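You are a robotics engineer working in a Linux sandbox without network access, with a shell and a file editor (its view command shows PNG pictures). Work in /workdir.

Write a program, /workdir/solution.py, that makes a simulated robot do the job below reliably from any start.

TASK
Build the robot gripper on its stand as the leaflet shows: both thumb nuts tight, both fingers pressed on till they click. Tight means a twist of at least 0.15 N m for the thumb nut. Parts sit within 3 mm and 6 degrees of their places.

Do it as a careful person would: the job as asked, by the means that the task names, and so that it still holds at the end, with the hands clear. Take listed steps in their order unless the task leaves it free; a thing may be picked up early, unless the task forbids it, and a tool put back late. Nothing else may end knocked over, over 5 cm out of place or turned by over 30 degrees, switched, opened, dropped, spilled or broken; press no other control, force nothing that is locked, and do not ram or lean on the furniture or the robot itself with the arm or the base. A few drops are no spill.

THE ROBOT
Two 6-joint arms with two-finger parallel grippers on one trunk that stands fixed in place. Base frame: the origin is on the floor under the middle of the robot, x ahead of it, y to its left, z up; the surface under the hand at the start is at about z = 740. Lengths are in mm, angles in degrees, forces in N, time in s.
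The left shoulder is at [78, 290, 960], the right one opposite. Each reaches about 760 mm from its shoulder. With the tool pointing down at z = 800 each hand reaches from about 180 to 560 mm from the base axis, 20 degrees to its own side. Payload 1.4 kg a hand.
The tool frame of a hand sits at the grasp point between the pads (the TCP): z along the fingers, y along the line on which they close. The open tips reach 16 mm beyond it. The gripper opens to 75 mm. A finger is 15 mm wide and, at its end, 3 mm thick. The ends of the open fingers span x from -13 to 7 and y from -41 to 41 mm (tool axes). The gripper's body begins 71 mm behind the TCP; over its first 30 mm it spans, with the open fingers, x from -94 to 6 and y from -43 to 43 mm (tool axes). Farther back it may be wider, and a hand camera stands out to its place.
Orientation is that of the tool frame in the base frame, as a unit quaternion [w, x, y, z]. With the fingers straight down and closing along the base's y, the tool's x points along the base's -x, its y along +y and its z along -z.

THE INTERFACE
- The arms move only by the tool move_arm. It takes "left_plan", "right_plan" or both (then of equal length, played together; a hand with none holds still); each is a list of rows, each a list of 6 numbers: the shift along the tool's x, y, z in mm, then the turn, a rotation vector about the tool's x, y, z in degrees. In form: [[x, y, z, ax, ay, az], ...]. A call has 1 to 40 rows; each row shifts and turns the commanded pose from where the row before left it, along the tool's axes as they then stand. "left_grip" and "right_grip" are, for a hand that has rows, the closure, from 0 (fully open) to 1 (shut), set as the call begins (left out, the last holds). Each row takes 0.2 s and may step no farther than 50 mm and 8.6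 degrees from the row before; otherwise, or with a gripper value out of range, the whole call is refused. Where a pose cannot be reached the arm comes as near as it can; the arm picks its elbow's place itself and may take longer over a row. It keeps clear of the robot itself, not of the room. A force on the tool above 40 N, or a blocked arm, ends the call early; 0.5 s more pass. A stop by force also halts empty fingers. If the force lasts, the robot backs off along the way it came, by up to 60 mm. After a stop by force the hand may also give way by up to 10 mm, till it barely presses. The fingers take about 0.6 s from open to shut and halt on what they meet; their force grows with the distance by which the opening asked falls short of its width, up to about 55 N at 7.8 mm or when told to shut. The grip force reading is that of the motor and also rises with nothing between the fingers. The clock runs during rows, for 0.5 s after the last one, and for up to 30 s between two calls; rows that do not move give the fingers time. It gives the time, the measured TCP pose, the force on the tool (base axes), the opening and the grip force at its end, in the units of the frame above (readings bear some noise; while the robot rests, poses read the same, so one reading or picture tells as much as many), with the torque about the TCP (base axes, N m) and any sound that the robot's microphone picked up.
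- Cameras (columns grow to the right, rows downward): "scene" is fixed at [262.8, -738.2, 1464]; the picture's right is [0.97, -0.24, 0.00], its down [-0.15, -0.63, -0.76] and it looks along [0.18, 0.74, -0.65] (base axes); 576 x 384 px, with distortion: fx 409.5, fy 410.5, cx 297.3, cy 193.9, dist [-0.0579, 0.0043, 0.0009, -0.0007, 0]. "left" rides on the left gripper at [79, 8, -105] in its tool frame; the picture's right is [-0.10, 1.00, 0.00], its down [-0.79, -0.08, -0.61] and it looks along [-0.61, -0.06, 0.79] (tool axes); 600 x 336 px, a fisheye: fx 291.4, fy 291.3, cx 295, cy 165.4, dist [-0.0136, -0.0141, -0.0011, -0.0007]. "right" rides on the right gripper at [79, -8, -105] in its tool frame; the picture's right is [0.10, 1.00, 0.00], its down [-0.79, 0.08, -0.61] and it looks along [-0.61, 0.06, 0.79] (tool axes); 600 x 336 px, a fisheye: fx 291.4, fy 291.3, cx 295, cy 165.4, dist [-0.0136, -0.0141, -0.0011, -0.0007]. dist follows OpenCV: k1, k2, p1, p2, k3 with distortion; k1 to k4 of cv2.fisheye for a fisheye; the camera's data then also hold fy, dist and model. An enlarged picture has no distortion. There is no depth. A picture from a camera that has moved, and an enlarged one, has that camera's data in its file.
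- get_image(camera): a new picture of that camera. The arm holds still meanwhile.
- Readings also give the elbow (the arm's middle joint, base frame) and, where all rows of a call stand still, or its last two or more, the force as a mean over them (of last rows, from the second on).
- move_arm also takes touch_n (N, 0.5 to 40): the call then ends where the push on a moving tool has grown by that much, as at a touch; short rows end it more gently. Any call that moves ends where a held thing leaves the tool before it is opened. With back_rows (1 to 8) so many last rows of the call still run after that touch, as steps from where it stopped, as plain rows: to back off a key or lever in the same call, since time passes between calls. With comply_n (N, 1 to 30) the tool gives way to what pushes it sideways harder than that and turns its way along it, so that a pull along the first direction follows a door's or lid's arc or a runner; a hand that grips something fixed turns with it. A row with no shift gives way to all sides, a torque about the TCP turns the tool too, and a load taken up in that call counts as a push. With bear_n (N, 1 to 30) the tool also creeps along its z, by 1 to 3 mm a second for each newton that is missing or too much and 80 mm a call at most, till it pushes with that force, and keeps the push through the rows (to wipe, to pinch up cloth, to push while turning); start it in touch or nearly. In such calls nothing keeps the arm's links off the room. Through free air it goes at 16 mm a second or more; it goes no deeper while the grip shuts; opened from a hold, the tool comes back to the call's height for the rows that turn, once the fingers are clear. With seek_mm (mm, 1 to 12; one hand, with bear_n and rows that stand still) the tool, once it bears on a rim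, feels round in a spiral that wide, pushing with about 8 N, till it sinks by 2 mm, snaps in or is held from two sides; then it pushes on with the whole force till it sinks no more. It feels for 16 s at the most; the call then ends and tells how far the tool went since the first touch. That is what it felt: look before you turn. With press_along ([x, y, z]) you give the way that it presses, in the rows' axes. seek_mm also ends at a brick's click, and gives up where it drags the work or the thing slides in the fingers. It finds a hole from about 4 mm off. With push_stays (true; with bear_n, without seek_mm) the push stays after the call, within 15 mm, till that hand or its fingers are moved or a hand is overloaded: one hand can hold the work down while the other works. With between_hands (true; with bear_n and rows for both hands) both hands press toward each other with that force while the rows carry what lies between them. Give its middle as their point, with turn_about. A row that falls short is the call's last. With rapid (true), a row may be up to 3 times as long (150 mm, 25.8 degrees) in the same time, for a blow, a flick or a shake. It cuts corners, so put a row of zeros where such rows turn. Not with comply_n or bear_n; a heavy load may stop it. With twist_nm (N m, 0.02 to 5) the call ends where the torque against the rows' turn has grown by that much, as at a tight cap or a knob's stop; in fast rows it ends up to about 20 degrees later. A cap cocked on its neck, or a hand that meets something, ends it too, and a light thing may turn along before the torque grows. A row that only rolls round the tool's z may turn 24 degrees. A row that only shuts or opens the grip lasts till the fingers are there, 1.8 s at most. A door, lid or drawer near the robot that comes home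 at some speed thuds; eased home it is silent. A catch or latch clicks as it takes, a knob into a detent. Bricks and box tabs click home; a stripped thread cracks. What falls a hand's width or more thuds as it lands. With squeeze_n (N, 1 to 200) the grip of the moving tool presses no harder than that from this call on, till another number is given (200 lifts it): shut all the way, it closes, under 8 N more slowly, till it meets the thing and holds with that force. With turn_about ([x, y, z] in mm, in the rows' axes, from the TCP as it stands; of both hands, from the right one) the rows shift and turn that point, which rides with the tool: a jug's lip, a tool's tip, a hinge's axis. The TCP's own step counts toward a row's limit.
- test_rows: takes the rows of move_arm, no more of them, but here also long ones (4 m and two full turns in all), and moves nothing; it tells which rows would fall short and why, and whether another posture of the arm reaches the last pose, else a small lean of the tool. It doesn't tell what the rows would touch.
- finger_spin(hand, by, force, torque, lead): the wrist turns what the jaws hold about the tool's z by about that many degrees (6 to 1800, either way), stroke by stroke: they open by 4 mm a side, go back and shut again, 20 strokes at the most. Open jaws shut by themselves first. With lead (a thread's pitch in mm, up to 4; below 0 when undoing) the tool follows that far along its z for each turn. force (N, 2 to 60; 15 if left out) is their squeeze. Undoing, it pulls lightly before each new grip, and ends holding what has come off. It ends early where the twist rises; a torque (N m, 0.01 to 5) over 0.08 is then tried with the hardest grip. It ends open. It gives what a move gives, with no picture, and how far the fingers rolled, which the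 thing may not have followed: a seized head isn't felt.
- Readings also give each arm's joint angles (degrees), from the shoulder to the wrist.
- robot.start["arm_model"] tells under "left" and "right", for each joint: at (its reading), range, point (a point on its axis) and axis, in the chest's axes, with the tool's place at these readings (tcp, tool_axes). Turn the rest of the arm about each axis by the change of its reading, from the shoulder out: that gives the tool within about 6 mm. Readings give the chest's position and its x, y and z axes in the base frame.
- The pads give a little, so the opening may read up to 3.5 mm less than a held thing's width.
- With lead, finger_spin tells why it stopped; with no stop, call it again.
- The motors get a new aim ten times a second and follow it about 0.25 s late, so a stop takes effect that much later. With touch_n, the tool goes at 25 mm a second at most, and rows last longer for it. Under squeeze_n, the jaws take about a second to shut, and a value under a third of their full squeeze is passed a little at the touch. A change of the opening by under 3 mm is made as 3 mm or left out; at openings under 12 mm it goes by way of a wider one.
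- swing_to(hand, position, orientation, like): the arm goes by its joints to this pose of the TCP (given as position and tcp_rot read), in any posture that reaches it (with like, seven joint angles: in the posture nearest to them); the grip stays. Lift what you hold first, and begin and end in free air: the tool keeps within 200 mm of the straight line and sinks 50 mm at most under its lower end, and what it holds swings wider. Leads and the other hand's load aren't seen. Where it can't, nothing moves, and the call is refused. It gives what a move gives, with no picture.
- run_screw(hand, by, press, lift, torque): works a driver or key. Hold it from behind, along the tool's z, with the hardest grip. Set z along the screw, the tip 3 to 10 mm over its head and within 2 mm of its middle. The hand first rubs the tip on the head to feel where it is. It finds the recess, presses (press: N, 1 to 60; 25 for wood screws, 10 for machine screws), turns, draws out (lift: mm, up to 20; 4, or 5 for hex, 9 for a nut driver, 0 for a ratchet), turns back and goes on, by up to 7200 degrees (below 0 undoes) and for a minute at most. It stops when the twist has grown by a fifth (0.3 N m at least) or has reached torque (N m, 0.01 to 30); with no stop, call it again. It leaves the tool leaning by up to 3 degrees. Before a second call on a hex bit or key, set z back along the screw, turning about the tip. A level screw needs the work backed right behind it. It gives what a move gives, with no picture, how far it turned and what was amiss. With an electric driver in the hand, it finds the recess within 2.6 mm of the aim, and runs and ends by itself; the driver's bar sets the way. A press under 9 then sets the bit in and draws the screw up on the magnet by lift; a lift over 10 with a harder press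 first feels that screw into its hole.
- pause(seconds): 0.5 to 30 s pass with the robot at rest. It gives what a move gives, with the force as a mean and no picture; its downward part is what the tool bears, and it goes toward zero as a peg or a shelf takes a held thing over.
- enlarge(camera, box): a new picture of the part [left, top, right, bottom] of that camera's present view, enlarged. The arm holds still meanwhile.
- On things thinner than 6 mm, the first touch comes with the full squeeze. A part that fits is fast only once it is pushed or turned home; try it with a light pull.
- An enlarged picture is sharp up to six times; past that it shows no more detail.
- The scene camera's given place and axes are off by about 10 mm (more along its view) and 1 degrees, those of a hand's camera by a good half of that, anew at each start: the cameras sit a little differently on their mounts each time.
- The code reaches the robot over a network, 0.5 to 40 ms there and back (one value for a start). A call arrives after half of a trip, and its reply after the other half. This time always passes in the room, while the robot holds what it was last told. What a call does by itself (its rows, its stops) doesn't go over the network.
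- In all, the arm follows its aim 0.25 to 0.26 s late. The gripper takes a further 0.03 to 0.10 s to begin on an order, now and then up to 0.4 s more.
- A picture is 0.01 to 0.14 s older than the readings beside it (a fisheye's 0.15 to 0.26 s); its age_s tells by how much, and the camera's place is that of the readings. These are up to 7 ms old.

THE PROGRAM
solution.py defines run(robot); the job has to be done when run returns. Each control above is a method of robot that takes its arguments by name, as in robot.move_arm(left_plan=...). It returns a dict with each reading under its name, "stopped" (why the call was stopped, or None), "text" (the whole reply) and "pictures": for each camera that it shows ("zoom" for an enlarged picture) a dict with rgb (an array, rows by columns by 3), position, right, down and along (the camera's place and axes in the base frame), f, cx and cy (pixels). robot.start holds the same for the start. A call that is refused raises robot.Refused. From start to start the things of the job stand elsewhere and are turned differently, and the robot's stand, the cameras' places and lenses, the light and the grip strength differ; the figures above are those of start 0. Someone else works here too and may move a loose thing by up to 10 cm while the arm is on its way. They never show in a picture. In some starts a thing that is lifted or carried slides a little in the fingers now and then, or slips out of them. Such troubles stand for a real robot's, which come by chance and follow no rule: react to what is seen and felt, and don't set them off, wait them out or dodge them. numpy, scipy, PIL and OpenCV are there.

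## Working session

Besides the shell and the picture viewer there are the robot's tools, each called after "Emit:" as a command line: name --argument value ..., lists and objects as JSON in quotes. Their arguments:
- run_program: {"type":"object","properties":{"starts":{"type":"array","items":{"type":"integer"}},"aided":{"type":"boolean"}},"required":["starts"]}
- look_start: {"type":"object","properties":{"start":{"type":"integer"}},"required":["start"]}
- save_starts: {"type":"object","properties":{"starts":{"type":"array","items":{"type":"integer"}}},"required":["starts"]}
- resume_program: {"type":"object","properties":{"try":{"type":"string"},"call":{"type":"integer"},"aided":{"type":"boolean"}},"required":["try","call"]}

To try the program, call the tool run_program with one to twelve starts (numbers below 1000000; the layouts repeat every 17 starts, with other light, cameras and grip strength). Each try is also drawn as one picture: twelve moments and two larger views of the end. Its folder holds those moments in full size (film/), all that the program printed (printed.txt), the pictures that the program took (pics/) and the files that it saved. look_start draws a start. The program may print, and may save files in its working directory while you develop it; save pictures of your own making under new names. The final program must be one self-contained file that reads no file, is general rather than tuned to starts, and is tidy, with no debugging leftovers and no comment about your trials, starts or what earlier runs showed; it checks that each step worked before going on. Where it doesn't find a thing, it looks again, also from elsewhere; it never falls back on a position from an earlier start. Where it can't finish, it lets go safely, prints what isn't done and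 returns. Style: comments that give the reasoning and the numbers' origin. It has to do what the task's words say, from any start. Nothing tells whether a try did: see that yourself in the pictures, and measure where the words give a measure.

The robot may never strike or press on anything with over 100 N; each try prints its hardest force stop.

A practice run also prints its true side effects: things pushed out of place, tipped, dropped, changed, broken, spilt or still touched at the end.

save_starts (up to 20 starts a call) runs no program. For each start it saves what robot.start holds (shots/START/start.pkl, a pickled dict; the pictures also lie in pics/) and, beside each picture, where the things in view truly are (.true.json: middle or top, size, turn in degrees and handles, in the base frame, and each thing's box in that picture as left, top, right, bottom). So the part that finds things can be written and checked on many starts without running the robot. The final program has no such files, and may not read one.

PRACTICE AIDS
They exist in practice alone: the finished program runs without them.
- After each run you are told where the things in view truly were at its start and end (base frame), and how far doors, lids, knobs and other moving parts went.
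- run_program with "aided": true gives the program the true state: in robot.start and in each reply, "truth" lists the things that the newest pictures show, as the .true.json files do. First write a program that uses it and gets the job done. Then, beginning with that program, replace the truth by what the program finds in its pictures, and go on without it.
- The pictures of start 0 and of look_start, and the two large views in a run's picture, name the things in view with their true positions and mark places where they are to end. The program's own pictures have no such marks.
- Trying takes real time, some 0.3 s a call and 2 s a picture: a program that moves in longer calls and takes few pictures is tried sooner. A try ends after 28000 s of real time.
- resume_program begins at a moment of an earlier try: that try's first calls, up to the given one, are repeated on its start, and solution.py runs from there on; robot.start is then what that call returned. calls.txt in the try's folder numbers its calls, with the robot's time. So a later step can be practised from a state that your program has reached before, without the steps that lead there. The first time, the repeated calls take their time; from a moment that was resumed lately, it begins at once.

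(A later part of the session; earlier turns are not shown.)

```bash
cd /workdir; cat src/c_chain.py src/d_shapes.py
```

```text
from b_fit import *


# ----------------------------------------------------------------------------------------------
# The arm's kinematics. Joint angles are six numbers in degrees; arrays of them are taken as well.
# ----------------------------------------------------------------------------------------------

JOINTS = [0, 1, 3, 4, 5, 6]  # of the seven angles in a reading, the third belongs to no joint


def spin(axis, degrees):
    """Rotation matrices about the x, y or z axis (0, 1, 2) for an array of angles."""
    a = np.radians(degrees)
    out = np.zeros(np.shape(a) + (3, 3))
    i, j = (axis + 1) % 3, (axis + 2) % 3
    out[..., axis, axis] = 1
    out[..., i, i] = out[..., j, j] = np.cos(a)
    out[..., j, i] = np.sin(a)
    out[..., i, j] = -out[..., j, i]
    return out


def poses(rotations, places):
    out = np.zeros(np.broadcast_shapes(rotations.shape[:-2], np.shape(places)[:-1]) + (4, 4))
    out[..., :3, :3], out[..., :3, 3], out[..., 3, 3] = rotations, places, 1
    return out


class Chain:
    """An upright swivel, three parallel hinges, and two wrist axes that meet in a point. The
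    lengths are taken from the robot's own arm model."""

    def __init__(self, model, chest):
        point, axis = np.array(model["point"], float)[JOINTS] + chest, np.array(model["axis"], float)[JOINTS]
        at = np.array(model["at"], float)[JOINTS]
        self.limits = np.array(model["range"], float)[JOINTS]
        self.sign = np.sign(axis[0, 2])  # the left arm mirrors the right one
        self.foot = np.r_[point[0, :2], point[1, 2]]
        self.shoulder = norm(point[1] - self.foot)
        self.upper, self.fore = norm(point[2] - point[1]), norm(point[3] - point[2])
        self.crank = at[1] + at[2] - np.degrees(np.arccos((point[3, 2] - point[2, 2]) / self.fore))
        wrist = point[4] + axis[4] * (axis[4] @ (point[5] - point[4]))
        self.neck = norm(wrist - point[3])
        self.hand = np.array(model["tool_axes"], float) @ (np.array(model["tcp"]) + chest - wrist)

    def links(self, q):
        """Places of shoulder, elbow, wrist hinge and wrist point, and the rotations after joints 1, 4, 5, 6."""
        q = np.asarray(q, float)
        swivel = spin(2, self.sign * q[..., 0])
        pitches = np.cumsum(q[..., 1:4], -1) - [0, self.crank, 0]
        places = [self.foot + self.shoulder * swivel[..., 0]]
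        for k, length in enumerate((self.upper, self.fore, self.neck)):
            a = np.radians(pitches[..., k, None])
            places.append(places[-1] + length * (np.sin(a) * swivel[..., 0] + np.cos(a) * swivel[..., 2]))
        pitched = swivel @ spin(1, pitches[..., 2])
        nodded = pitched @ spin(0, self.sign * (q[..., 4] - 90))
        return places, (swivel, pitched, nodded, nodded @ spin(2, self.sign * q[..., 5]))

    def tool(self, q):
        places, turns = self.links(q)
        return poses(turns[3], places[3] + turns[3] @ self.hand)

    def jacobian(self, q):
        """Shift (mm) and turn (degrees) of the tool, in base axes, for each degree of each joint."""
        places, turns = self.links(q)
        axes = np.array([self.sign * turns[0][:, 2]] + [turns[0][:, 1]] * 3
                        + [self.sign * turns[1][:, 0], self.sign * turns[2][:, 2]])
        arms = places[3] + turns[3] @ self.hand - np.array([self.foot] + places + places[3:])
        return np.vstack([np.radians(np.cross(axes, arms)).T, axes.T])

    def joints(self, T):
        """Joint angles, elbow up, for tool poses; NaN where the arm is too short."""
        R = T[..., :3, :3]
        wrist = T[..., :3, 3] - R @ self.hand - self.foot
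        azimuth = np.degrees(np.arctan2(wrist[..., 1], wrist[..., 0]))
        R = spin(2, -azimuth) @ R
        nod = -np.degrees(np.arcsin(np.clip(R[..., 1, 2], -1, 1)))
        pitch = np.degrees(np.arctan2(R[..., 0, 2], R[..., 2, 2])) % 360
        roll = np.degrees(np.arctan2(R[..., 1, 0], R[..., 1, 1]))
        r = norm(wrist[..., :2]) - self.shoulder - self.neck * np.sin(np.radians(pitch))
        z = wrist[..., 2] - self.neck * np.cos(np.radians(pitch))
        cos = (r * r + z * z - self.upper ** 2 - self.fore ** 2) / (2 * self.upper * self.fore)
        bend = np.arccos(np.where(np.abs(cos) <= 1, cos, np.nan))
        rise = np.degrees(np.arctan2(r, z) - np.arctan2(self.fore * np.sin(bend), self.upper + self.fore * cos))
        elbow = np.degrees(bend) + self.crank
        return np.stack([self.sign * azimuth, rise, elbow, pitch - rise - elbow,
                         90 + self.sign * nod, self.sign * roll], -1)

    def margin(self, q):
        """Degrees to the nearest joint limit, or to a stretched elbow; far below zero out of reach."""
        low = np.maximum(self.limits[:, 0], [-np.inf, -np.inf, self.crank + 15, -np.inf, -np.inf, -np.inf])
        return np.nan_to_num(np.minimum(q - low, self.limits[:, 1] - q).min(-1), nan=-999.0)
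from c_chain import *
from functools import lru_cache


# ----------------------------------------------------------------------------------------------
# The kit. All sizes are in mm and were measured by fitting these shapes to enlarged pictures.
# A part's frame has its origin in the middle of its underside, as it sits in the finished gripper.
# The stand's frame: x to the robot's right, y away from the robot, z up from the table.
# ----------------------------------------------------------------------------------------------

STUDS = (-61.0, 61.0)

STAND = Model(
    [block(74.8, 44.8, (0, 5.8), "navy"), Rod(0, 0, 25.5, 5.8, 27, "steel"),
     block(71.9, 27.9, (27, 33.9), "steel"), block(68.4, 24.45, (33.9, 36.1), "steel"),
     block(68.4, 24.45, (36.1, 37.6), "steel", taper=1.6),
     Rod(0, 0, 19, 37.6, 47.6, "steel"), Rod(32, 0, 10.85, 37.6, 45.4, "black"),
     block((-36.17, -27.83), 20.4, (37.6, 48.3), "black"),
     block(11.55, (-69.55, -46.45), (30.2, 44.2), "steel"), block(11.55, (-69.55, -25), (26.45, 30.2), "steel")]
    + [Rod(x, y, 4.7, 5.8, 9.1, "steel") for x in (-64, 64) for y in (-35, 35)]
    + [rod for x in STUDS for rod in (Rod(x, 0, 2.91, 37.6, 102.7, "steel"), Rod(x, 0, 2.91, 102.7, 113.9, "bright"),
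                                      Rod(x, 0, 2.91, 113.9, 115.3, "bright", top=1.95))],
    [Rod(0, 0, 15.5, 37.6, 47.6), Rod(32, 0, 8.5, 37.6, 45.4), block((-33.55, -30.45), 17.6, (37.6, 48.3)),
     block(7.8, (-65.8, -50.2), (30.2, 44.2))])

# The wooden holder of board and mast, with the board's slot at its origin; the cover's wooden rest.
HOLDER = Model([block((-20.4, 70.5), 26.2, (0, 5), "wood"), block(6.8, 24.3, (5, 17.6), "wood"),
                block((37.9, 64.1), 13.1, (5, 17.6), "wood")])
BOARD_IN_HOLDER, MAST_IN_HOLDER = shift(0, 0, 5.7), shift(51, 0, 5.7)
REST = Model([block(50, 22, (0, 18), "wood")])


class Kind:
    """A kind of part.

    period: it looks and fits the same after this turn about its z axis (0: it is round).
    grips: (axis on which the jaws close, width, point between their tips, how poor a hold it is).
    rests: the ways it can lie on the table, as rotations; the first is how the kit is laid out.
    """

    def __init__(self, name, count, model, period, grips, rests, pattern=None):
        self.name, self.count, self.model, self.period, self.grips = name, count, model, period, grips
        self.pattern = pattern or period or 360.0  # the turn after which its picture repeats
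        self.turns = np.array([pose(rot_z(a)) for a in np.arange(0, 360, period or 15.0)])
        self.rests = [pose(R, (0, 0, -(model.skin() @ R.T)[:, 2].min())) for R in rests]


X, Y, Z = np.eye(3)
UP, OVER = np.eye(3), rot_x(180)

MOTOR = Kind("motor", 1, Model(
    [Rod(0, 0, 15, 0, 30.6, "steel"), Rod(0, 0, 15, 30.6, 42.3, "black"), Rod(0, 0, 3, 42.3, 56.8, "steel"),
     Rod(0, 0, 3, 56.8, 58, "steel", top=2)]),
    0, [(Y, 30, (0, 0, 31), 0), (Y, 30, (0, 0, 23), 1)], [UP, rot_y(90)])

CAPACITOR = Kind("capacitor", 1, Model([Rod(0, 0, 8, 0, 29.6, "blue"), Rod(0, 0, 6.5, 29, 29.7, "bright")]),
                 0, [(Y, 16, (0, 0, 21), 0), (Y, 16, (0, 0, 25), 2)], [UP, rot_y(90), OVER])

BOARD = Kind("driver board", 1, Model([block(1.05, 17, (0, 36), "green"), block(3.95, 9, (15.6, 30.4), "black")]),
             180, [(X, 8, (0, 0, 25), 0), (Y, 34, (0, 0, 27), 2)], [rot_y(90), rot_y(90) @ rot_y(10)])

SHELL = Kind("shell", 1, Model([block(72, 28, (0, 46), "cream")], [block(69, 25, (-1, 47))]),
             180, [(Y, 56, (0, 0, 34), 0), (Y, 56, (-20, 0, 36), 2), (Y, 56, (20, 0, 36), 2), (Z, 46, (0, 16, 23), 3)],
             [UP, rot_x(90)])

DECK = Kind("deck", 1, Model(
    [block(72, 28, (0, 6), "slate"), block(72, (24.7, 28), (6, 16.6), "slate"), block(72, (-28, -24.7), (6, 16.6), "slate"),
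     block((24, 72), 10.9, (6, 16.6), "slate"), block((-72, -24), 10.9, (6, 16.6), "slate")],
    [Rod(x, 0, 3.55, 0, 16.6) for x in STUDS] + [Rod(0, 0, 4.9, 0, 6)]),
    180, [(Y, 56, (0, 0, 9), 0), (Y, 56, (0, 0, 12), 2), (Z, 16.6, (0, 22, 8.3), 3), (Z, 16.6, (0, -22, 8.3), 3)],
    [UP, OVER, rot_x(90)])

PINION = Kind("pinion", 1, Model(
    [Rod(0, 0, 11.1, 0, 9, "brass"), Rod(0, 0, 7, 9, 20, "brass")]
    + [Hull(apply(pose(rot_z(a)), [(r, s * w, z) for r, w in ((10.8, 1.27), (13.75, 0.6)) for s in (-1, 1) for z in (0, 9)]),
            "brass") for a in range(0, 360, 18)], [Rod(0, 0, 3.33, 0, 20)]),
    0, [(Y, 14, (0, 0, 16.5), 0), (Y, 14, (0, 0, 18), 2)], [UP, OVER, rot_y(90), rot_y(110)], pattern=18.0)

RACK = Kind("rack", 2, Model(
    [block(41, (-6, 4), (0, 10.2), "steel"), block(41, (4, 6), (0, 10.2), "steel", drawn=False),
     block((-14, 2), (-5.5, 3.5), (10.2, 22), "steel"), block((-12, 0), (-5, 3), (22, 32.8), "steel"),
     block((-12, 0), (-5, 3), (32.8, 34), "steel", taper=1.2)]),
    360, [(Y, 9, (-6, -1, 21), 0), (X, 12, (-6, -1, 28.5), 1), (Y, 8, (-6, -1, 28), 1), (Z, 10.2, (12, -1, 5.1), 3)],
    [UP, rot_x(90), rot_x(-95)])

COVER = Kind("cover", 1, Model(
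    [block(72, 28, (0, 5.8), "steel")],
    [Rod(x, 0, 3.6, 0, 5.8) for x in STUDS] + [Rod(0, 0, 8.4, 0, 5.8), block((1, 51), (13.2, 23.6), (0, 5.8)),
                                               block((-51, -1), (-23.6, -13.2), (0, 5.8))]),
    180, [(Y, 56, (0, 0, 4), 0), (Y, 56, (0, 0, 7), 3), (Z, 5.8, (-14, 20, 2.9), 3), (Z, 5.8, (14, -20, 2.9), 3)],
    [UP, OVER])

NUT = Kind("thumb nut", 2, Model([Rod(0, 0, 7, 0, 7, "brass"), Rod(0, 0, 10.9, 7, 18, "brass")], [Rod(0, 0, 3.28, 0, 18)]),
           0, [(Y, 22, (0, 0, 12), 0)], [UP, OVER, rot_y(90), rot_y(60)])

FINGER = Kind("finger", 2, Model(
    [block(8.9, 18, (0, 18), "orange"), block(4.55, (0.55, 16.6), (18, 66), "orange")],
    [block(6.3, (-14.5, -5.8), (0, 13))]),
    360, [(Y, 16, (0, 8.6, 34), 0), (Y, 16, (0, 8.6, 50), 1), (Y, 36, (0, 0, 11), 1), (X, 9, (0, 8.6, 50), 1),
          (X, 9, (0, 8.6, 32), 1), (X, 18, (0, 0, 11), 0)],
    [rot_y(95.5), rot_y(-95.5), UP, rot_x(-91.5), rot_x(111)])

PAD = Kind("finger pad", 2, Model([block(8, 11.5, (0, 26), "black")], [block(4.9, 8.4, (0, 20))]),
           180, [(X, 16, (0, 0, 16), 0), (Y, 23, (0, 0, 16), 0), (X, 16, (0, 0, 13), 1), (Y, 23, (0, 0, 13), 1)],
           [UP, OVER, rot_y(90), rot_x(90)])

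MAST = Kind("mast", 1, Model([block(7, 7, (0, 60), "steel")]),
            90, [(Y, 14, (0, 0, 48), 0), (Y, 14, (0, 0, 54), 1), (Y, 14, (0, 0, 36), 1)], [UP, rot_y(90)])

CAMERA = Kind("camera", 1, Model(
    [block(21, 12, (0, 23), "black")] + [Rod(x, 0, 6.5, 23, 24, "bright") for x in (-12, 12)],
    [block(7.5, 7.5, (0, 14))]),
    180, [(Y, 24, (0, 0, 14), 0), (X, 42, (0, 0, 14), 0), (Y, 24, (0, 0, 11.5), 1), (X, 42, (0, 0, 11.5), 1)],
    [UP, OVER, rot_x(90), rot_y(90)])

KINDS = [MOTOR, CAPACITOR, BOARD, SHELL, DECK, PINION, RACK, COVER, NUT, FINGER, PAD, MAST, CAMERA]


# ----------------------------------------------------------------------------------------------
# The robot's hand, in the tool frame, measured in the same way from the other hand's camera.
# ----------------------------------------------------------------------------------------------

OPEN = 75.0
PINCH = np.array([0.5, 0.0, 9.0])  # the middle of the jaws' last 14 mm, where they hold a small part

# Sections through a jaw: z, the x of its slanted back edge, its inner face at front and back, its
# outer face. The last three count from the tips' inner faces.
JAW_SECTIONS = [(16, -5.45, 0, -0.3, 2.8), (-10.7, -30, 1.88, 0.94, 7.5), (-47, -60.9, 4.43, 2.69, 22.8),
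                (-53, -94, 4.8, 2.5, 23), (-60, -94, 4.8, 2.5, 23)]


def jaw_pieces(width, sides=(-1, 1)):
    rings = [[(6.5, front, z), (back, rear, z), (6.5, outer, z), (back, outer, z)]
             for z, back, front, rear, outer in JAW_SECTIONS]
    return [Hull([(x, s * (width / 2 + y), z) for x, y, z in a + b], "jaw", drawn=k < 2)
            for s in sides for k, (a, b) in enumerate(zip(rings, rings[1:]))]


ONE_JAW = Model(jaw_pieces(0, sides=(1,)))
PALM = Model([block((-88, 2), 45, (-76, -54), drawn=False), block((-90, -15), 29, (-200, -76), drawn=False)])
CAMERA_BOOM = Model([block((70, 104), 25, (-131, -96)), block((-15, 70), 12, (-118, -102))])


@lru_cache(maxsize=64)
def hand_model(width):
    """The hand as a picture shows it, at an opening in mm."""
    return Model(jaw_pieces(width) + PALM.pieces)
```

```bash
cd /workdir; cat src/e_arm.py src/f_space.py
```

```text
from d_shapes import *


# ----------------------------------------------------------------------------------------------
# One arm: its readings, its errors, and moves that allow for the friction in its joints.
# ----------------------------------------------------------------------------------------------

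# A joint follows only once its aim leads it by a dead band. Degrees, from slow moves both ways all
# over the workspace: a fixed part, and a part for each 300 mm of the hand's lever about the joint.
BAND = np.array([0.37, 0.05, 0.30, 0.60, 0.70, 0.58])
BAND_PER_LOAD = np.array([0.0, 0.92, 0.50, 0.90, 0.30, 0.0])
STIFFNESS = np.radians([80.0, 80.0, 80.0, 10.0, 10.0, 10.0]) * 1000  # N mm for each degree of lead

# What sets the true pose apart from the read one: the joints' zeros (6), their sag under the hand's
# weight (6), their play (6), and the camera's seat on the hand (6). Usual values and their spread.
USUAL_ERRORS = np.r_[np.zeros(12), -0.2, -0.04, -0.04, -0.04, -0.08, -0.07, np.zeros(6)]
ERROR_SPREAD = np.r_[np.full(6, 2.0), 0.01, 0.4, 0.4, 0.6, 0.6, 0.01, np.full(6, 0.06), 5, 5, 5, 0.8, 0.8, 0.8]


class Halt(Exception):
    """A step can't go on as planned."""


class Arm:
    def __init__(self, robot, side):
        self.robot, self.side = robot, side
        self.chain = Chain(robot.start["arm_model"][side], np.array(robot.start["chest position"], float))
        self.lens = robot.start["pictures"][side]
        self.errors = USUAL_ERRORS.copy()
        self.trim = np.zeros((2, 6))  # what the dead bands lately came to beyond BAND, backward and forward
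        self.opening = OPEN  # as ordered
        self.held = None  # (thing, its pose in the tool frame)
        self.lost_aim = True  # the commanded pose is known only roughly until the next swing_to
        self.take(robot.start)
        self.aim = self.read.copy()
        self.told_mount = inv(self.chain.tool(self.read)) @ camera_pose(self.lens)

    def take(self, reply):
        """Merge the joint readings (rounded to 0.1 degrees) with the pose reading (0.3 mm, 0.06 degrees)."""
        q = np.array(reply[self.side + "_joint angles"], float)[JOINTS]
        told = pose(Rotation.from_quat(np.roll(reply[self.side + "_tcp_rot"], -1)).as_matrix(),
                    reply[self.side + "_position"])
        T, weight = self.chain.tool(q), np.repeat([0.03 / 0.3, 0.03 / 0.06], 3)
        J = self.chain.jacobian(q) * weight[:, None]
        miss = np.r_[told[:3, 3] - T[:3, 3], turn_of(told[:3, :3] @ T[:3, :3].T)] * weight
        self.read = q + np.linalg.solve(J.T @ J + np.eye(6), J.T @ miss)
        self.width = float(reply[self.side + "_width"])
        self.force = np.array(reply[self.side + "_contact_force"], float)
        self.reply = reply

    # The true pose ---------------------------------------------------------------------------

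    def loads(self, q):
        """The lever of the hand's weight about each joint, in units of 300 mm."""
        places, turns = self.chain.links(q)
        weight = places[3] + 55 * turns[3][..., 2]
        levers = [np.sum((weight - p) * turns[0][..., 0], -1) for p in places[:3]]
        nod = -self.chain.sign * np.cross(turns[1][..., 0], weight - places[3])[..., 2]
        return np.stack([0 * nod] + levers + [nod, 0 * nod], -1) / 300

    def band(self, q):
        return BAND + BAND_PER_LOAD * np.abs(self.loads(q))

    def slack(self):
        """Where each joint stands in its play, from -1 to 1."""
        return np.clip((self.aim - self.read) / self.band(self.read), -1, 1)

    def bias(self, q, slack, errors=None):
        errors = self.errors if errors is None else errors
        return errors[:6] + errors[6:12] * self.loads(q) + errors[12:18] * slack

    def joints(self):
        return self.read + self.bias(self.read, self.slack())

    def tool(self):
        return self.chain.tool(self.joints())

    def mount(self, errors=None):
        return self.told_mount @ delta((self.errors if errors is None else errors)[18:])

    def camera(self):
        return self.tool() @ self.mount()

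    def margin(self, q):
        """Degrees from true joint angles to the limits, which hold for the read ones."""
        return self.chain.margin(q - self.errors[:6])

    # Moves -----------------------------------------------------------------------------------

    def send(self, aims, opening=None, **options):
        """Play commanded joint angles, a row for each; steps that are too long for a row are split."""
        rows, before = [], self.aim
        for aim in aims:
            for count in range(1, 60):
                tools = self.chain.tool(np.linspace(before, aim, count + 1))
                steps = np.array([delta_of(inv(a) @ b) for a, b in zip(tools, tools[1:])])
                if norm(steps[:, :3]).max() < 49 and norm(steps[:, 3:]).max() < 8.5:
                    break
            rows += steps.tolist()
            before = aim
        if opening is not None:
            self.opening = float(np.clip(opening, 0, OPEN))
        for first in range(0, len(rows), 40):
            order = {self.side + "_plan": rows[first:first + 40], self.side + "_grip": 1 - self.opening / OPEN}
            self.take(self.robot.move_arm(**order, **options))
            if self.reply["stopped"]:
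                self.aim, self.lost_aim = self.read.copy(), True
                return False
        self.aim = np.array(before, float)
        return True

    def lead(self, path):
        """The aims under which the true joints follow a path: each moving joint is led by its dead
        band, and one that has nothing to do keeps its aim. Also gives each joint's last direction."""
        start = self.joints()
        path = np.vstack([start, path])
        moving = np.ptp(path, axis=0) > 0.06
        aims, way, now = [], np.zeros(6), self.aim - start
        for before, q in zip(path, path[1:]):
            way = np.where(moving & (np.abs(q - before) > 0.004), np.sign(q - before), way)
            band = self.band(q) + np.where(way > 0, self.trim[1], self.trim[0])
            aims.append(np.where(way != 0, q - self.bias(q, way) + way * band, start + now))
        return np.array(aims), way

    def follow(self, path, opening=None, rest=1, free=True, **options):
        """Move along true joint angles, and stand still for rest rows. In free air, what the joints
        fall short by goes into the dead bands for the next move."""
        aims, way = self.lead(path)
        done = self.send(np.vstack([aims, np.tile(aims[-1], (rest, 1))]), opening, **options)
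        if done and free and rest:
            short = np.clip((path[-1] - self.joints()) * way, -0.5, 0.5)
            self.trim = np.clip(self.trim + 0.35 * short * [way < 0, way > 0], -0.5, 0.5)
        return done

    def paced(self, corners, step=42.0):
        """A joint path through corners, at step mm a row, easing off toward its end."""
        corners = np.vstack([self.joints(), corners])
        fine = np.vstack([np.linspace(a, b, 12, endpoint=False) for a, b in zip(corners, corners[1:])] + [corners[-1]])
        tools = self.chain.tool(fine)
        turned = np.degrees(norm((tools[1:, :3, :3] - tools[:-1, :3, :3]).reshape(-1, 9)) / np.sqrt(2))
        along = np.r_[0, np.cumsum(np.maximum(norm(np.diff(tools[:, :3, 3], axis=0)), 5.6 * turned) + 1e-6)]
        marks, pace = [along[-1]], min(step, 3.0)
        while marks[-1] > 1.3 * pace:
            marks.append(marks[-1] - pace)
            pace = min(step, 2.4 * pace)
        return np.array([np.interp(marks[::-1], along, angle) for angle in fine.T]).T

    def straight(self, goal, start=None):
        """Joint angles along the straight line to a tool pose, 6 mm apart at most."""
        start = self.tool() if start is None else start
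        change = turn_of(goal[:3, :3] @ start[:3, :3].T)
        shares = np.linspace(0, 1, int(max(norm(goal[:3, 3] - start[:3, 3]) / 6, norm(change) / 3)) + 2)[1:]
        path = self.chain.joints(poses(np.array([turn(s * change) for s in shares]) @ start[:3, :3],
                                       start[:3, 3] + np.outer(shares, goal[:3, 3] - start[:3, 3])))
        if self.margin(path).min() < 0.5:
            raise Halt("out of the %s arm's reach" % self.side)
        return path

    def glide(self, goal, step=14.0, opening=None, **options):
        return self.follow(self.paced(self.straight(goal), step), opening, **options)

    def wait(self, rows=1, opening=None, **options):
        return self.send(np.tile(self.aim, (rows, 1)), opening, **options)

    def find_aim(self):
        """Rows are steps from the commanded pose, which a stop leaves unknown. A swing to the very
        place where the hand is fixes it again. Needs a few centimetres of free air."""
        T = self.chain.tool(self.read)
        aim = self.read.copy()
        try:
            self.take(self.robot.swing_to(hand=self.side, position=T[:3, 3].tolist(),
                                          orientation=np.roll(Rotation.from_matrix(T[:3, :3]).as_quat(), 1).tolist(),
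                                          like=np.insert(aim, 2, 0).tolist()))
        except self.robot.Refused:
            return
        if not self.reply["stopped"]:
            self.aim, self.lost_aim = aim, False

    # Pictures --------------------------------------------------------------------------------

    def pixel(self, point):
        """Where a point (camera frame) lies in the plain fisheye picture."""
        angle = np.arctan2(norm(point[..., :2]), point[..., 2])
        bent = angle * (1 + sum(k * angle ** (2 * i + 2) for i, k in enumerate(self.lens["dist"])))
        return self.lens["f"] * bent[..., None] * unit(point[..., :2]) + [self.lens["cx"], self.lens["cy"]]

    def picture(self, centre, radius):
        """An enlarged picture of a ball round centre (base frame), with the state of the arm."""
        seen = apply(inv(self.camera()), centre)
        size = np.array(self.lens["rgb"].shape[1::-1])
        half = np.clip(self.lens["f"] * np.arctan(radius / norm(seen)), 50, size[1] / 2)  # 50: sixfold
        middle = np.clip(self.pixel(seen), half, size - half)
        box = np.r_[middle - half, middle + half].round().astype(int).tolist()
        picture = Picture(self.robot.enlarge(camera=self.side, box=box)["pictures"]["zoom"])
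        # The camera's place is the finest reading that there is of the joints.
        self.read = self.chain.joints(picture.told @ inv(self.told_mount))
        picture.arm, picture.read, picture.slack = self, self.read.copy(), self.slack()
        picture.pose, picture.hand = self.camera(), (hand_model(round(self.width, 1)), inv(self.mount()))
        return picture
from e_arm import *
from scipy.spatial import cKDTree


# ----------------------------------------------------------------------------------------------
# The room round the arms: what stands where, how much air a pose leaves, and ways through it.
# ----------------------------------------------------------------------------------------------

FAR = 40.0  # gaps are not told apart beyond this
CELL = 10.0  # surface points are first tried in bunches of this size
BUNCH = 0.87 * CELL  # how far a point may lie from its bunch's middle


class Thing:
    """Something that stands on the table or in the gripper being built. kind is None for a fixture."""

    def __init__(self, kind, where, model=None):
        self.kind, self.pose, self.model = kind, where, model or kind.model
        self.built = False

    def middle(self):
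        return apply(self.pose, self.model.middle)


class Bulk:
    """Convex pieces packed into one array, for a quick lower bound of the distance to them."""

    def __init__(self, pieces):
        planes = [(p if isinstance(p, Hull) else Hull(p.corners)).planes for p in pieces]
        most = max(len(p) for p in planes)
        self.planes = np.array([np.resize(p, (most, 4)) for p in planes], np.float32)

    def depth(self, points):
        return (self.planes[..., :3] @ points.T.astype(np.float32) + self.planes[..., 3:]).max(1).min(0)


JAW_BULK, BODY_BULK = Bulk(ONE_JAW.pieces), Bulk(PALM.pieces + CAMERA_BOOM.pieces)


@lru_cache(maxsize=None)
def bulk_of(model):
    return Bulk(model.pieces)


@lru_cache(maxsize=None)
def bunches(model):
    """The middles of the cells that a model's skin passes through, and each skin point's cell."""
    cells, index = np.unique(np.floor(model.skin() / CELL), axis=0, return_inverse=True)
    return (cells + 0.5) * CELL, index.ravel()


def hand_depth(points, width):
    folded = np.c_[points[:, 0], np.abs(points[:, 1]) - width / 2, points[:, 2]]
    return np.minimum(JAW_BULK.depth(folded), BODY_BULK.depth(points))


def hand_corners(width):
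    jaw = ONE_JAW.corners + [0, width / 2, 0]
    return np.vstack([jaw, jaw * [1, -1, 1], PALM.corners, CAMERA_BOOM.corners])


def least_depth(depth, model, T):
    """The least of depth(points) over the skin of a model that stands at T."""
    middles, index = bunches(model)
    rough = depth(apply(T, middles))
    near = rough < min(rough.min() + 2 * BUNCH, FAR + BUNCH)
    return float(depth(apply(T, model.skin()[near[index]])).min()) if near.any() else FAR


def arm_balls(arm, q):
    """Balls (x, y, z, radius) that cover an arm: nine for its links, then those of the hand."""
    (shoulder, elbow, hinge, wrist), turns = arm.chain.links(q)
    links = [(shoulder + s * (elbow - shoulder), 55) for s in (0.5, 1.0)]
    links += [(elbow + s * (hinge - elbow), 50) for s in (0.25, 0.5, 0.75, 1.0)]
    links += [(wrist, 42), (wrist + 55 * turns[1][:, 0], 42), (wrist - 55 * turns[1][:, 0], 42)]
    hand = np.array([(-44, 0, -115, 45), (-44, 0, -65, 80), (-15, 35, -20, 35), (-15, -35, -20, 35),
                     (0, 0, 0, 45), (35, 0, -110, 25), (86, 0, -113, 28)], float)
    return np.vstack([[np.r_[p, r] for p, r in links], np.c_[apply(arm.chain.tool(q), hand[:, :3]), hand[:, 3]]])


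class Room:
    def __init__(self, robot):
        self.robot = robot
        self.arms = [Arm(robot, side) for side in ("left", "right")]
        self.table = 740.0
        self.things = []
        self.walls = [block((-200, 125), 420, (0, 1000))]  # the robot's trunk and shoulder beam
        self.random = np.random.default_rng(1)

    def other(self, arm):
        return self.arms[arm is self.arms[0]]

    def standing(self, skip=()):
        held = [arm.held[0] for arm in self.arms if arm.held]
        return [t for t in self.things if t not in skip and t not in held]

    def hand_gap(self, T, width, skip=(), floor=True):
        """Air between a hand and the table, the walls and the things."""
        corners = apply(T, hand_corners(width))
        gap = min([FAR] + [wall.depth(corners).min() for wall in self.walls])
        if floor:
            gap = min(gap, corners[:, 2].min() - self.table)
        back = inv(T)
        things = self.standing(skip)
        if things:
            reach = hand_depth(apply(back, [t.middle() for t in things]), width)
            for thing, distance in zip(things, reach):
                if distance - thing.model.radius < gap:
                    gap = min(gap, least_depth(lambda p: hand_depth(p, width), thing.model, back @ thing.pose))
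        return gap

    def part_gap(self, model, T, skip=(), floor=True):
        """Air between a part at T and everything else."""
        corners = apply(T, model.corners)
        gap = min([FAR] + [wall.depth(corners).min() for wall in self.walls])
        if floor:
            gap = min(gap, corners[:, 2].min() - self.table)
        for thing in self.standing(skip):
            if norm(thing.middle() - apply(T, model.middle)) - thing.model.radius - model.radius < gap:
                gap = min(gap, least_depth(bulk_of(model).depth, thing.model, inv(T) @ thing.pose))
        return gap

    def link_gap(self, arm, q):
        """Air round the forearm and the wrist."""
        balls = arm_balls(arm, q)[3:9]
        gap = min([FAR, (balls[:, 2] - balls[:, 3]).min() - self.table]
                  + [(wall.depth(balls[:, :3]) - balls[:, 3]).min() for wall in self.walls[1:]])
        for thing in self.standing():
            if (norm(balls[:, :3] - thing.middle()) - balls[:, 3]).min() - thing.model.radius < gap:
                gap = min(gap, (bulk_of(thing.model).depth(apply(inv(thing.pose), balls[:, :3])) - balls[:, 3]).min())
        return gap

    def arms_gap(self, arm, q, other_q=None):
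        """Air between the two arms."""
        other = self.other(arm)
        a, b = arm_balls(arm, q), arm_balls(other, other.joints() if other_q is None else other_q)
        if arm.held:
            thing, grip = arm.held
            a = np.vstack([a, np.r_[apply(arm.chain.tool(q) @ grip, thing.model.middle), thing.model.radius]])
        if other.held and other_q is None:
            thing, grip = other.held
            b = np.vstack([b, np.r_[apply(other.tool() @ grip, thing.model.middle), thing.model.radius]])
        return float((norm(a[:, None, :3] - b[:, :3]) - a[:, None, 3] - b[:, 3]).min())

    def gap(self, arm, q, alone=False):
        """Air round an arm, as it is now opened and laden, at joint angles q."""
        T = arm.chain.tool(q)
        gap = min(self.hand_gap(T, arm.width if arm.held else max(arm.width, arm.opening)), self.link_gap(arm, q))
        if arm.held:
            gap = min(gap, self.part_gap(arm.held[0].model, T @ arm.held[1]))
        return gap if alone else min(gap, self.arms_gap(arm, q) - 10)

    def route(self, arm, goal, alone=False, air=22.0):
        """Corners of a free way in joint space, or None. It keeps air all round; near an end that
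        has less, the air only has to grow with the distance from that end."""
        start = arm.joints()
        ends = [(arm.chain.tool(q), self.gap(arm, q, alone)) for q in (start, goal)]

        def free(a, b):
            shares = np.linspace(0, 1, int(np.abs((b - a) * [10, 10, 8, 5, 4, 2.5]).sum() / 16) + 2)
            for share in shares[np.argsort(np.arange(len(shares)) % 4, kind="stable")]:
                q = a + share * (b - a)
                place = arm.chain.tool(q)[:3, 3]
                needed = min([air] + [gap - 1.0 + 0.2 * norm(place - T[:3, 3]) for T, gap in ends])
                if self.gap(arm, q, alone) < needed:
                    return False
            return True

        if free(start, goal):
            return [goal]

        def raised(q, by, back):
            """Lifted from the shoulder, which is always in reach, and drawn in by the elbow."""
            q = q + [0, -by - back, 1.3 * back, -0.3 * back, 0, 0]
            return np.clip(q, arm.chain.limits[:, 0] + 6, arm.chain.limits[:, 1] - 6)

        ups = [(0, 0), (4, 0), (8, 0), (14, 0), (10, 10), (22, 0), (16, 16), (30, 10), (20, 30)]
        outs, ins = ([(by + back / 2, raised(q, by, back) if by else q) for by, back in ups] for q in (start, goal))
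        outs = [(c, q) for c, q in outs if c == 0 or free(start, q)]
        ins = [(c, q) for c, q in ins if c == 0 or free(q, goal)]
        for _, a, b in sorted(((c + d, a, b) for c, a in outs for d, b in ins if c + d), key=lambda w: w[0]):
            if free(a, b):
                return [a, b, goal]
        return None

    def travel(self, arm, goal, opening=None, rest=1):
        """Bring an arm to joint angles by a free way; the other arm makes room where it has to."""
        if arm.lost_aim and self.gap(arm, arm.joints()) > 20:
            arm.find_aim()
        corners = self.route(arm, goal) if self.arms_gap(arm, goal) > 25 else None
        if corners is None and not self.other(arm).held and self.park(self.other(arm)):
            corners = self.route(arm, goal)
        corners = corners or self.route(arm, goal, air=12.0)
        if corners is None:
            raise Halt("no free way for the %s arm" % arm.side)
        if not arm.follow(arm.paced(corners), opening, rest):
            raise Halt("the %s arm met something on its way" % arm.side)

    def park(self, arm):
        """Draw an arm back to its own side, high over the table."""
        goal = np.array([-12.0, 0.0, 85.0, 75.0, 90.0, 0.0])
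        corners = self.route(arm, goal) or self.route(arm, goal, air=12.0)
        return corners is not None and arm.follow(arm.paced(corners), rest=0)
```

```bash
cd /workdir; cat src/g_look.py
```

```text
from f_space import *
from scipy.optimize import least_squares


# ----------------------------------------------------------------------------------------------
# Looking: where to put a camera, finding the stand, and learning the arms' errors from it.
# ----------------------------------------------------------------------------------------------

def in_view(picture, things):
    """Things as (model, pose in the camera), to hide others; the camera's own hand comes first."""
    back = inv(picture.pose)
    return [picture.hand] + [(t.model, back @ t.pose) for t in things]


def lock_on(picture, model, guesses, reach, hiders, spread):
    """A model's pose in the camera from rough guesses: slide each over the picture, fit the best ones."""
    slid = sorted((best_shift(picture, model, T, reach, hiders) for T in guesses), key=lambda s: -s[1])
    found = []
    for T, _ in slid[:3]:
        result = fit([(picture, model, lambda _: hiders)], lambda v: [T @ delta(v)], spread)
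        found.append((T @ delta(result.values), result))
    return max(found, key=lambda f: f[1].share)


def coloured(picture):
    """Log colour against the table's, which fills most of any picture: brightness, red over blue, green."""
    if not hasattr(picture, "colours"):
        logs = np.log(cv2.GaussianBlur(picture.rgb.astype(np.float32), (0, 0), 1.0) + 6)
        logs = logs @ np.array([[1, 1, 1], [3, 0, -3], [-1.5, 3, -1.5]], np.float32).T / 3
        picture.colours = logs - np.median(logs[::4, ::4].reshape(-1, 3), 0)
    return picture.colours


def on_plane(picture, pixels, height):
    """Where the lines of sight through pixels meet a level plane (base frame)."""
    rays = picture.rays(pixels) @ picture.pose[:3, :3].T
    return picture.pose[:3, 3] + rays * ((height - picture.pose[2, 3]) / np.minimum(rays[..., 2:], -1e-3))


class Sight(Room):
    def __init__(self, robot):
        super().__init__(robot)
        self.stand = None
        self.sightings = []  # (arm, joints, slack, stand's pose in the camera, weight matrix)
        self.jaw_sightings = []  # (arm, tool's pose in the camera, weight matrix)

    def viewpoints(self, arm, target, distance, elevation, aside=(-8, 8), above=(6, 16), count=3000):
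        """Reachable joint angles that point the camera at a target, with each one's camera place.

        The target is put above the picture's middle by some degrees, where the jaws don't hide it."""
        draw = lambda span: self.random.uniform(*span, count)
        to = target - arm.chain.foot
        # At no pitch and roll the camera looks level, and upside down as it does on a hand that hangs.
        level = np.array([[0.0, 0, 1], [1, 0, 0], [0, 1, 0]])
        gaze = spin(2, np.degrees(np.arctan2(to[1], to[0])) + draw((-100, 100))) @ spin(1, draw(elevation))
        axes = gaze @ spin(0, draw((-35, 35))) @ level @ spin(0, -draw(above)) @ spin(1, draw(aside))
        places = target - gaze[:, :, 0] * draw(distance)[:, None]
        q = arm.chain.joints(poses(axes, places) @ inv(arm.mount()))
        good = arm.margin(q) > 5
        return q[good], places[good]

    def go_first(self, arm, candidates, costs, accept=None, tries=250):
        """Go to the cheapest joint angles that are free, acceptable and have a way to them."""
        ways = 0
        for k in np.argsort(costs)[:tries]:
            q = candidates[k]
            if self.gap(arm, q, alone=True) < 25 or (self.other(arm).held and self.arms_gap(arm, q) < 40):
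                continue
            if accept is None or accept(q):
                try:
                    self.travel(arm, q, rest=2)
                    return True
                except Halt:
                    ways += 1
                    if ways == 4 or arm.lost_aim:
                        break
        return False

    def effort(self, arm, q):
        """Roughly the seconds of travel to joint angles, and more if the other arm has to move away."""
        crowded = norm(arm.chain.tool(q)[..., :3, 3] - self.other(arm).tool()[:3, 3]) < 260
        return np.abs((q - arm.joints()) * [10, 10, 8, 5, 5, 5]).max(-1) / 200 + 2.0 * crowded

    def look_at(self, arm, target, radius, distance, elevation):
        """A picture of a place from the nearest free viewpoint, or None."""
        q, _ = self.viewpoints(arm, target, distance, elevation)
        return arm.picture(target, radius) if self.go_first(arm, q, self.effort(arm, q)) else None

    # The stand -------------------------------------------------------------------------------

    def find_stand(self):
        """The stand is the one big blue thing. Until it is found, the hands stay 230 mm over the table,
        clear of its 115 mm studs, and short of the leaflet."""
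        for x, y, pitch in ((290, 130, 0), (330, 250, 12), (260, 60, 15), (380, 330, 0)):
            for arm in self.arms:
                side = -arm.chain.sign
                tool = pose(rot_z(-25 * side) @ rot_y(180 - pitch), (x, y * side, self.table + 250))
                self.travel(arm, arm.chain.joints(tool), OPEN, rest=2)
                picture = arm.picture(apply(arm.camera(), [0, 0, 100.0]), 1e3)
                if self.spot_stand(picture):
                    return
        raise Halt("the stand is nowhere to be seen")

    def spot_stand(self, picture):
        colours = coloured(picture)
        blue = ((colours[..., 1] < -0.55) & (colours[..., 0] < 0)).astype(np.uint8)
        _, _, boxes, middles = cv2.connectedComponentsWithStats(cv2.dilate(blue, np.ones((9, 9), np.uint8)))
        for k in 1 + np.argsort(-boxes[1:, 4])[:2]:
            place = on_plane(picture, middles[k], self.table)
            guesses = [inv(picture.pose) @ pose(rot_z(a), place) for a in range(0, 360, 6)]
            T, result = lock_on(picture, STAND, guesses, 0.15 * picture.f, [picture.hand], [30] * 3 + [5] * 3)
            if result.share > 0.45 and result.counts[0] > 80:
                seen = picture.pose @ T
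                self.stand = Thing(None, pose(rot_z(heading(seen)), (*seen[:2, 3], self.table)), STAND)
                self.things.append(self.stand)
                self.note_stand(picture, T, result)
                return True
        return False

    def note_stand(self, picture, T, result):
        # The arm's pose repeats to about 0.3 mm and 0.06 degrees, however sharp the picture is.
        doubt = result.covariance + np.diag(np.repeat([0.35, 0.06], 3) ** 2)
        self.sightings.append((picture.arm, picture.read, picture.slack, T, np.linalg.inv(np.linalg.cholesky(doubt))))
        self.adjust()

    def see_jaws(self, arm):
        """The jaws in the hand's own camera tie that camera to the tool."""
        picture = arm.picture(arm.tool()[:3, 3], 70)
        model, T = picture.hand
        slid = best_shift(picture, model, T, 0.12 * picture.f)[0]
        T = pose(T[:3, :3], slid[:3, 3])
        result = fit([(picture, model, None)], lambda v: [T @ delta(v)], [4] * 3 + [0.8] * 3, reaches=(14, 10, 6, 3))
        if result.share > 0.35:
            doubt = result.covariance + np.diag(np.repeat([0.3, 0.4], 3) ** 2)
            self.jaw_sightings.append((arm, T @ delta(result.values), np.linalg.inv(np.linalg.cholesky(doubt))))

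    def adjust(self):
        """Find the errors of both arms, and the stand's place, that explain all sightings best."""
        guess = self.stand.pose
        count = len(USUAL_ERRORS)

        def unpack(v):
            errors = {arm: USUAL_ERRORS + ERROR_SPREAD * v[k * count:][:count] for k, arm in enumerate(self.arms)}
            x, y, z, a = v[-4:]
            return errors, pose(rot_z(heading(guess) + 5 * a), (guess[0, 3] + 50 * x, guess[1, 3] + 50 * y, 740 + 2 * z))

        def misses(v):
            errors, stand = unpack(v)
            out = [v]
            for arm in self.arms:
                mount = arm.mount(errors[arm])
                own = [s for s in self.sightings if s[0] is arm]
                if own:
                    q, slack = np.array([s[1] for s in own]), np.array([s[2] for s in own])
                    cameras = arm.chain.tool(q + arm.bias(q, slack, errors[arm])) @ mount
                    out += [s[4] @ delta_of(inv(camera @ s[3]) @ stand) for s, camera in zip(own, cameras)]
                out += [weight @ delta_of(inv(mount @ T)) for a, T, weight in self.jaw_sightings if a is arm]
            return np.concatenate(out)

        start = np.r_[np.concatenate([(arm.errors - USUAL_ERRORS) / ERROR_SPREAD for arm in self.arms]), np.zeros(4)]
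        errors, self.stand.pose = unpack(least_squares(misses, start, loss="soft_l1", f_scale=2.5, max_nfev=15).x)
        self.table = self.stand.pose[2, 3]
        for arm in self.arms:
            arm.errors = errors[arm]

    def calibrate(self, views=8):
        """The readings put a hand several degrees from where it is, so each arm looks at the stand from
        postures as unlike as possible. The first views are from far off, while the errors are unknown."""
        for arm in self.arms:
            self.see_jaws(arm)
        for arm in self.arms:
            visited = []
            for attempt in range(2 * views):
                known = sum(s[0] is arm for s in self.sightings)
                if known >= views:
                    break
                target = apply(self.stand.pose, [0, -10, 45.0])
                q, _ = self.viewpoints(arm, target, (330, 420) if known < 2 else (230, 400),
                                       (40, 75) if known < 2 else (22, 85), aside=(-20, 20), above=(4, 18))
                tips = arm.chain.tool(q)[:, :3, 3]
                high = (tips[:, 2] > self.table + (190 if known < 2 else 125)) & (tips[:, 0] < target[0] + 30)
                q = q[high]
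                novelty = np.min([norm((q - v) * [2, 1, 1, 1, 1, 0.6]) for v in visited or [arm.joints()]], 0)
                if not self.go_first(arm, q, -novelty if visited else novelty):
                    continue
                visited.append(arm.joints())
                picture = arm.picture(target, 130 if known < 2 else 100)
                T = inv(picture.pose) @ self.stand.pose
                guesses = [T @ pose(rot_z(a)) for a in ((0, -3, 3, -6, 6) if known < 3 else (0,))]
                T, result = lock_on(picture, STAND, guesses, (0.2 if known < 3 else 0.06) * picture.f,
                                    [picture.hand], [15] * 3 + [3] * 3)
                if result.share > 0.45 and result.counts[0] > 100:
                    self.note_stand(picture, T, result)
            if sum(s[0] is arm for s in self.sightings) < 4:
                raise Halt("the %s camera can't make out the stand" % arm.side)
            self.see_jaws(arm)
            self.adjust()
            self.park(arm)
```

Emit:
run_program --starts '[10]'

```text
start 10: the program ran to its end; ended at 136 s after 79 calls; force stops 0; side effects: none; picture: runs/012_start10/film.png
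truly, at the start (base frame, mm): gear motor middle [358.0, -232.0, 769.0], turned -120.0 degrees; driver board middle [549.0, 171.0, 764.0], turned -87.0 degrees; capacitor middle [326.0, 110.0, 755.0], turned -106.0 degrees; gripper shell middle [542.0, 272.0, 763.0], turned 34.0 degrees; guide deck middle [321.0, 278.0, 748.0], turned 111.0 degrees; brass pinion middle [282.0, 39.0, 750.0], turned -92.0 degrees; slotted cover middle [519.0, -314.0, 761.0], turned -73.0 degrees; toothed rack middle [416.0, 99.0, 757.0], turned -89.0 degrees; finger pad middle [350.0, -371.0, 753.0], turned 30.0 degrees; toothed rack middle [557.0, -59.0, 757.0], turned 98.0 degrees; finger pad middle [554.0, -453.0, 753.0], turned -90.0 degrees; camera mast middle [551.0, 120.0, 776.0], turned -87.0 degrees; wrist camera middle [272.0, -429.0, 752.0], turned 126.0 degrees; thumb nut middle [414.0, -339.0, 749.0], turned -4.0 degrees; gripper finger middle [251.0, -350.0, 748.0], turned 13.0 degrees; thumb nut middle [297.0, -153.0, 749.0], turned -134.0 degrees
truly, at the end (base frame, mm): gear motor middle [358.0, -232.0, 769.0], turned -120.0 degrees; driver board middle [549.0, 171.0, 764.0], turned -87.0 degrees; capacitor middle [326.0, 110.0, 755.0], turned -106.0 degrees; gripper shell middle [542.0, 272.0, 763.0], turned 34.0 degrees; guide deck middle [321.0, 278.0, 748.0], turned 111.0 degrees; brass pinion middle [282.0, 39.0, 750.0], turned -92.0 degrees; slotted cover middle [519.0, -314.0, 761.0], turned -73.0 degrees; toothed rack middle [416.0, 99.0, 757.0], turned -89.0 degrees; finger pad middle [350.0, -371.0, 753.0], turned 30.0 degrees; toothed rack middle [557.0, -59.0, 757.0], turned 98.0 degrees; finger pad middle [554.0, -453.0, 753.0], turned -90.0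 degrees; camera mast middle [551.0, 120.0, 776.0], turned -87.0 degrees; wrist camera middle [272.0, -429.0, 752.0], turned 126.0 degrees; thumb nut middle [414.0, -339.0, 749.0], turned -4.0 degrees; gripper finger middle [251.0, -350.0, 748.0], turned 13.0 degrees; thumb nut middle [297.0, -153.0, 749.0], turned -134.0 degrees
```

View /workdir/start0/pics/000_scene.png

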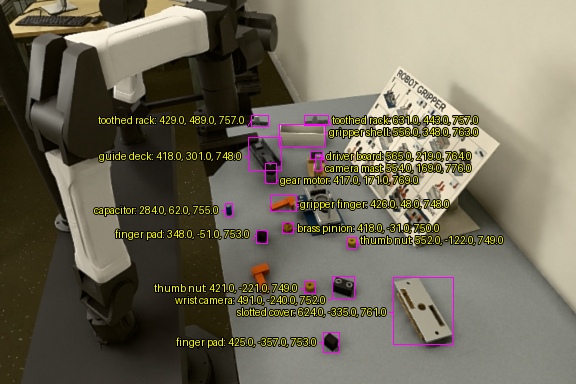

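```bash
cd /workdir; cat runs/012_start10/log.txt; ls runs/012_start10 runs/012_start10/pics | head -60; cat dev/mont.py dev/viz.py
```

```text
left [-1.59 -0.31 -0.38  1.99  0.37 -1.49] [-0.    0.51  0.65  2.17 -0.04 -0.  ] [-0.17  0.01 -0.03 -0.07 -0.27 -0.15] [ 0.41 -9.71  1.73 -0.25 -0.99 -0.18]
8 [0.82 0.87 1.05 0.18 0.14 0.16] [array([ 0.32,  0.23,  0.23, -0.19,  0.42, -0.07]), array([ 0.33,  0.07, -0.01, -0.32,  0.15, -0.34])]
right [ 0.21  0.03 -0.07 -0.82 -1.42  2.65] [-0.    0.19  0.16  0.74  0.96 -0.  ] [-0.14 -0.09  0.06  0.08  0.11 -0.14] [ 1.15 -3.54  0.88 -0.47 -0.8   1.1 ]
8 [0.63 0.48 0.59 0.16 0.09 0.13] [array([ 0.27,  0.52,  0.54,  0.01,  0.2 , -0.9 ]), array([ 0.26,  0.69,  0.68,  0.23,  0.21, -0.54])]
[465.43 -35.46 740.7 ] -88.79244595948231 104.76598072052002 85.1
170.03534817695618 136.3
runs/012_start10:
calls.txt
film
film.png
log.txt
pics
printed.txt
solution.py
survey.pkl

runs/012_start10/pics:
000_left.json
000_left.png
000_right.json
000_right.png
000_scene.json
000_scene.png
004_zoom.json
004_zoom.png
005_zoom.json
005_zoom.png
007_zoom.json
007_zoom.png
009_zoom.json
009_zoom.png
013_zoom.json
013_zoom.png
016_zoom.json
016_zoom.png
018_zoom.json
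018_zoom.png
021_zoom.json
021_zoom.png
023_zoom.json
023_zoom.png
026_zoom.json
026_zoom.png
027_zoom.json
027_zoom.png
031_zoom.json
031_zoom.png
033_zoom.json
033_zoom.png
036_zoom.json
036_zoom.png
039_zoom.json
039_zoom.png
042_zoom.json
042_zoom.png
044_zoom.json
044_zoom.png
047_zoom.json
047_zoom.png
049_zoom.json
049_zoom.png
050_zoom.json
050_zoom.png
054_zoom.json
054_zoom.png
056_zoom.json
import cv2,numpy as np
def mont(ims,cols,fn='/workdir/tmp/m.png',size=None,rot=False,labels=None,gamma=0.75):
    o=[]
    lut=(255*(np.arange(256)/255)**gamma).astype(np.uint8)
    for i,im in enumerate(ims):
        im=lut[im[...,::-1]].copy()
        if rot: im=im[::-1,::-1].copy()
        if size:
            k=size/max(im.shape[:2]); im=cv2.resize(im,None,fx=k,fy=k,interpolation=cv2.INTER_AREA if k<1 else cv2.INTER_CUBIC)
        if labels is not None: cv2.putText(im,str(labels[i]),(4,16),0,0.5,(0,255,255),1,cv2.LINE_AA)
        o.append(im)
    H=max(i.shape[0] for i in o);W=max(i.shape[1] for i in o)
    o=[np.pad(i,((0,H-i.shape[0]),(0,W-i.shape[1]),(0,0))) for i in o]
    while len(o)%cols: o.append(o[0]*0)
    cv2.imwrite(fn,np.vstack([np.hstack(o[i:i+cols]) for i in range(0,len(o),cols)]))
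import sys; sys.path[:0]=['/workdir/src','/workdir/dev']
from b_fit import *
from mont import mont
import pickle
np.set_printoptions(precision=2,suppress=True,linewidth=170)
def overlay(pic,items,k=1,crop=False,gamma=0.75,others=()):
    lut=(255*(np.arange(256)/255)**gamma).astype(np.uint8)
    im=lut[pic.rgb]; off=np.zeros(2)
    if crop:
        px=np.vstack([pic.pixels(apply(T,m.corners)) for m,T in items[:1]]); c=(px.min(0)+px.max(0))/2; h=(px.max(0)-px.min(0)).max()/2*1.1+8
        k=crop/(2*h); off=c-h
    size=(crop,crop) if crop else tuple(int(v*k) for v in pic.size)
    im=cv2.warpAffine(im,np.array([[k,0,-off[0]*k],[0,k,-off[1]*k]]),size,flags=cv2.INTER_CUBIC)
    for j,(m,T) in enumerate(items):
        P,N=visible_edges(pic,m,T,[it for i,it in enumerate(items) if i!=j]+list(others),spacing=7/k)
        for p in (pic.pixels(apply(T,P))-off)*k:
            cv2.circle(im,(int(p[0]*16),int(p[1]*16)),12,[(255,0,0),(0,255,0),(0,255,255),(255,0,255)][j%4],-1,cv2.LINE_AA,4)
    return im
def dimfit(build,dims,free,pics,Ts,iters=4,reach=(6,4,3,3),sig=1.0,args=None,keep=None,group=None):
    """joint fit of model dimensions and one pose per picture"""
    dims=dict(dims); Ts=list(Ts); group=group or list(range(len(pics)))
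    for it in range(iters):
        rch=reach[min(it,len(reach)-1)]; cache={}
        A=[];O=[];B=[]
        for i,(p,T) in enumerate(zip(pics,Ts)):
            key=args[i] if args else ()
            if key not in cache: cache[key]=build(dims,*key),[build({**dims,f:dims[f]+0.03},*key) for f in free]
            m,ms=cache[key]
            P,N=visible_edges(p,m,T,(),3.0)
            if keep is not None: kk=keep(P); P,N=P[kk],N[kk]
            px=p.pixels(apply(T,P)); eye=inv(T)[:3,3]
            J=np.zeros((len(P),len(free)+6*len(pics)))
            for k in range(6):
                J[:,len(free)+6*group[i]+k]=((p.pixels(apply(T@delta(1e-3*np.eye(6)[k]),P))-px)*N).sum(1)/1e-3
            from scipy.spatial import cKDTree
            for k,m2 in enumerate(ms):
                P2,A2=m2.lines(eye); d,j=cKDTree(P2).query(P); dv=P2[j]-P; dv-=A2[j]*(dv*A2[j]).sum(1)[:,None]
                dv[norm(dv)>0.08]=0
                J[:,k]=((p.pixels(apply(T,P+dv))-px)*N).sum(1)/0.03
            o,b=edge_marks(p,px,N,rch); A.append(J);O.append(o);B.append(b)
        A=np.vstack(A);O=np.vstack(O);B=np.vstack(B); x=np.zeros(A.shape[1])
        pr=np.diag(np.r_[np.full(len(free),sig**-2),np.tile([.01]*3+[.1]*3,len(pics))])
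        for w in np.repeat(np.geomspace(rch/2,0.8,4),3):
            W=B*np.exp(-.5*((O-(A@x)[:,None])/w)**2); t=W.sum(1); aim=(W*O).sum(1)/np.maximum(t,1e-9); tr=.1*t/(t+.15)/w**2
            H=A.T@(A*tr[:,None])+pr; x=np.linalg.solve(H,A.T@(tr*aim))
        for k,f in enumerate(free): dims[f]+=x[k]
        Ts=[T@delta(x[len(free)+6*group[i]:][:6]) for i,T in enumerate(Ts)]
    sd=np.sqrt(np.diag(np.linalg.inv(H)))
    print(' '.join(f'{f}={dims[f]:.2f}({sd[k]:.2f})' for k,f in enumerate(free)))
    return dims,Ts
```

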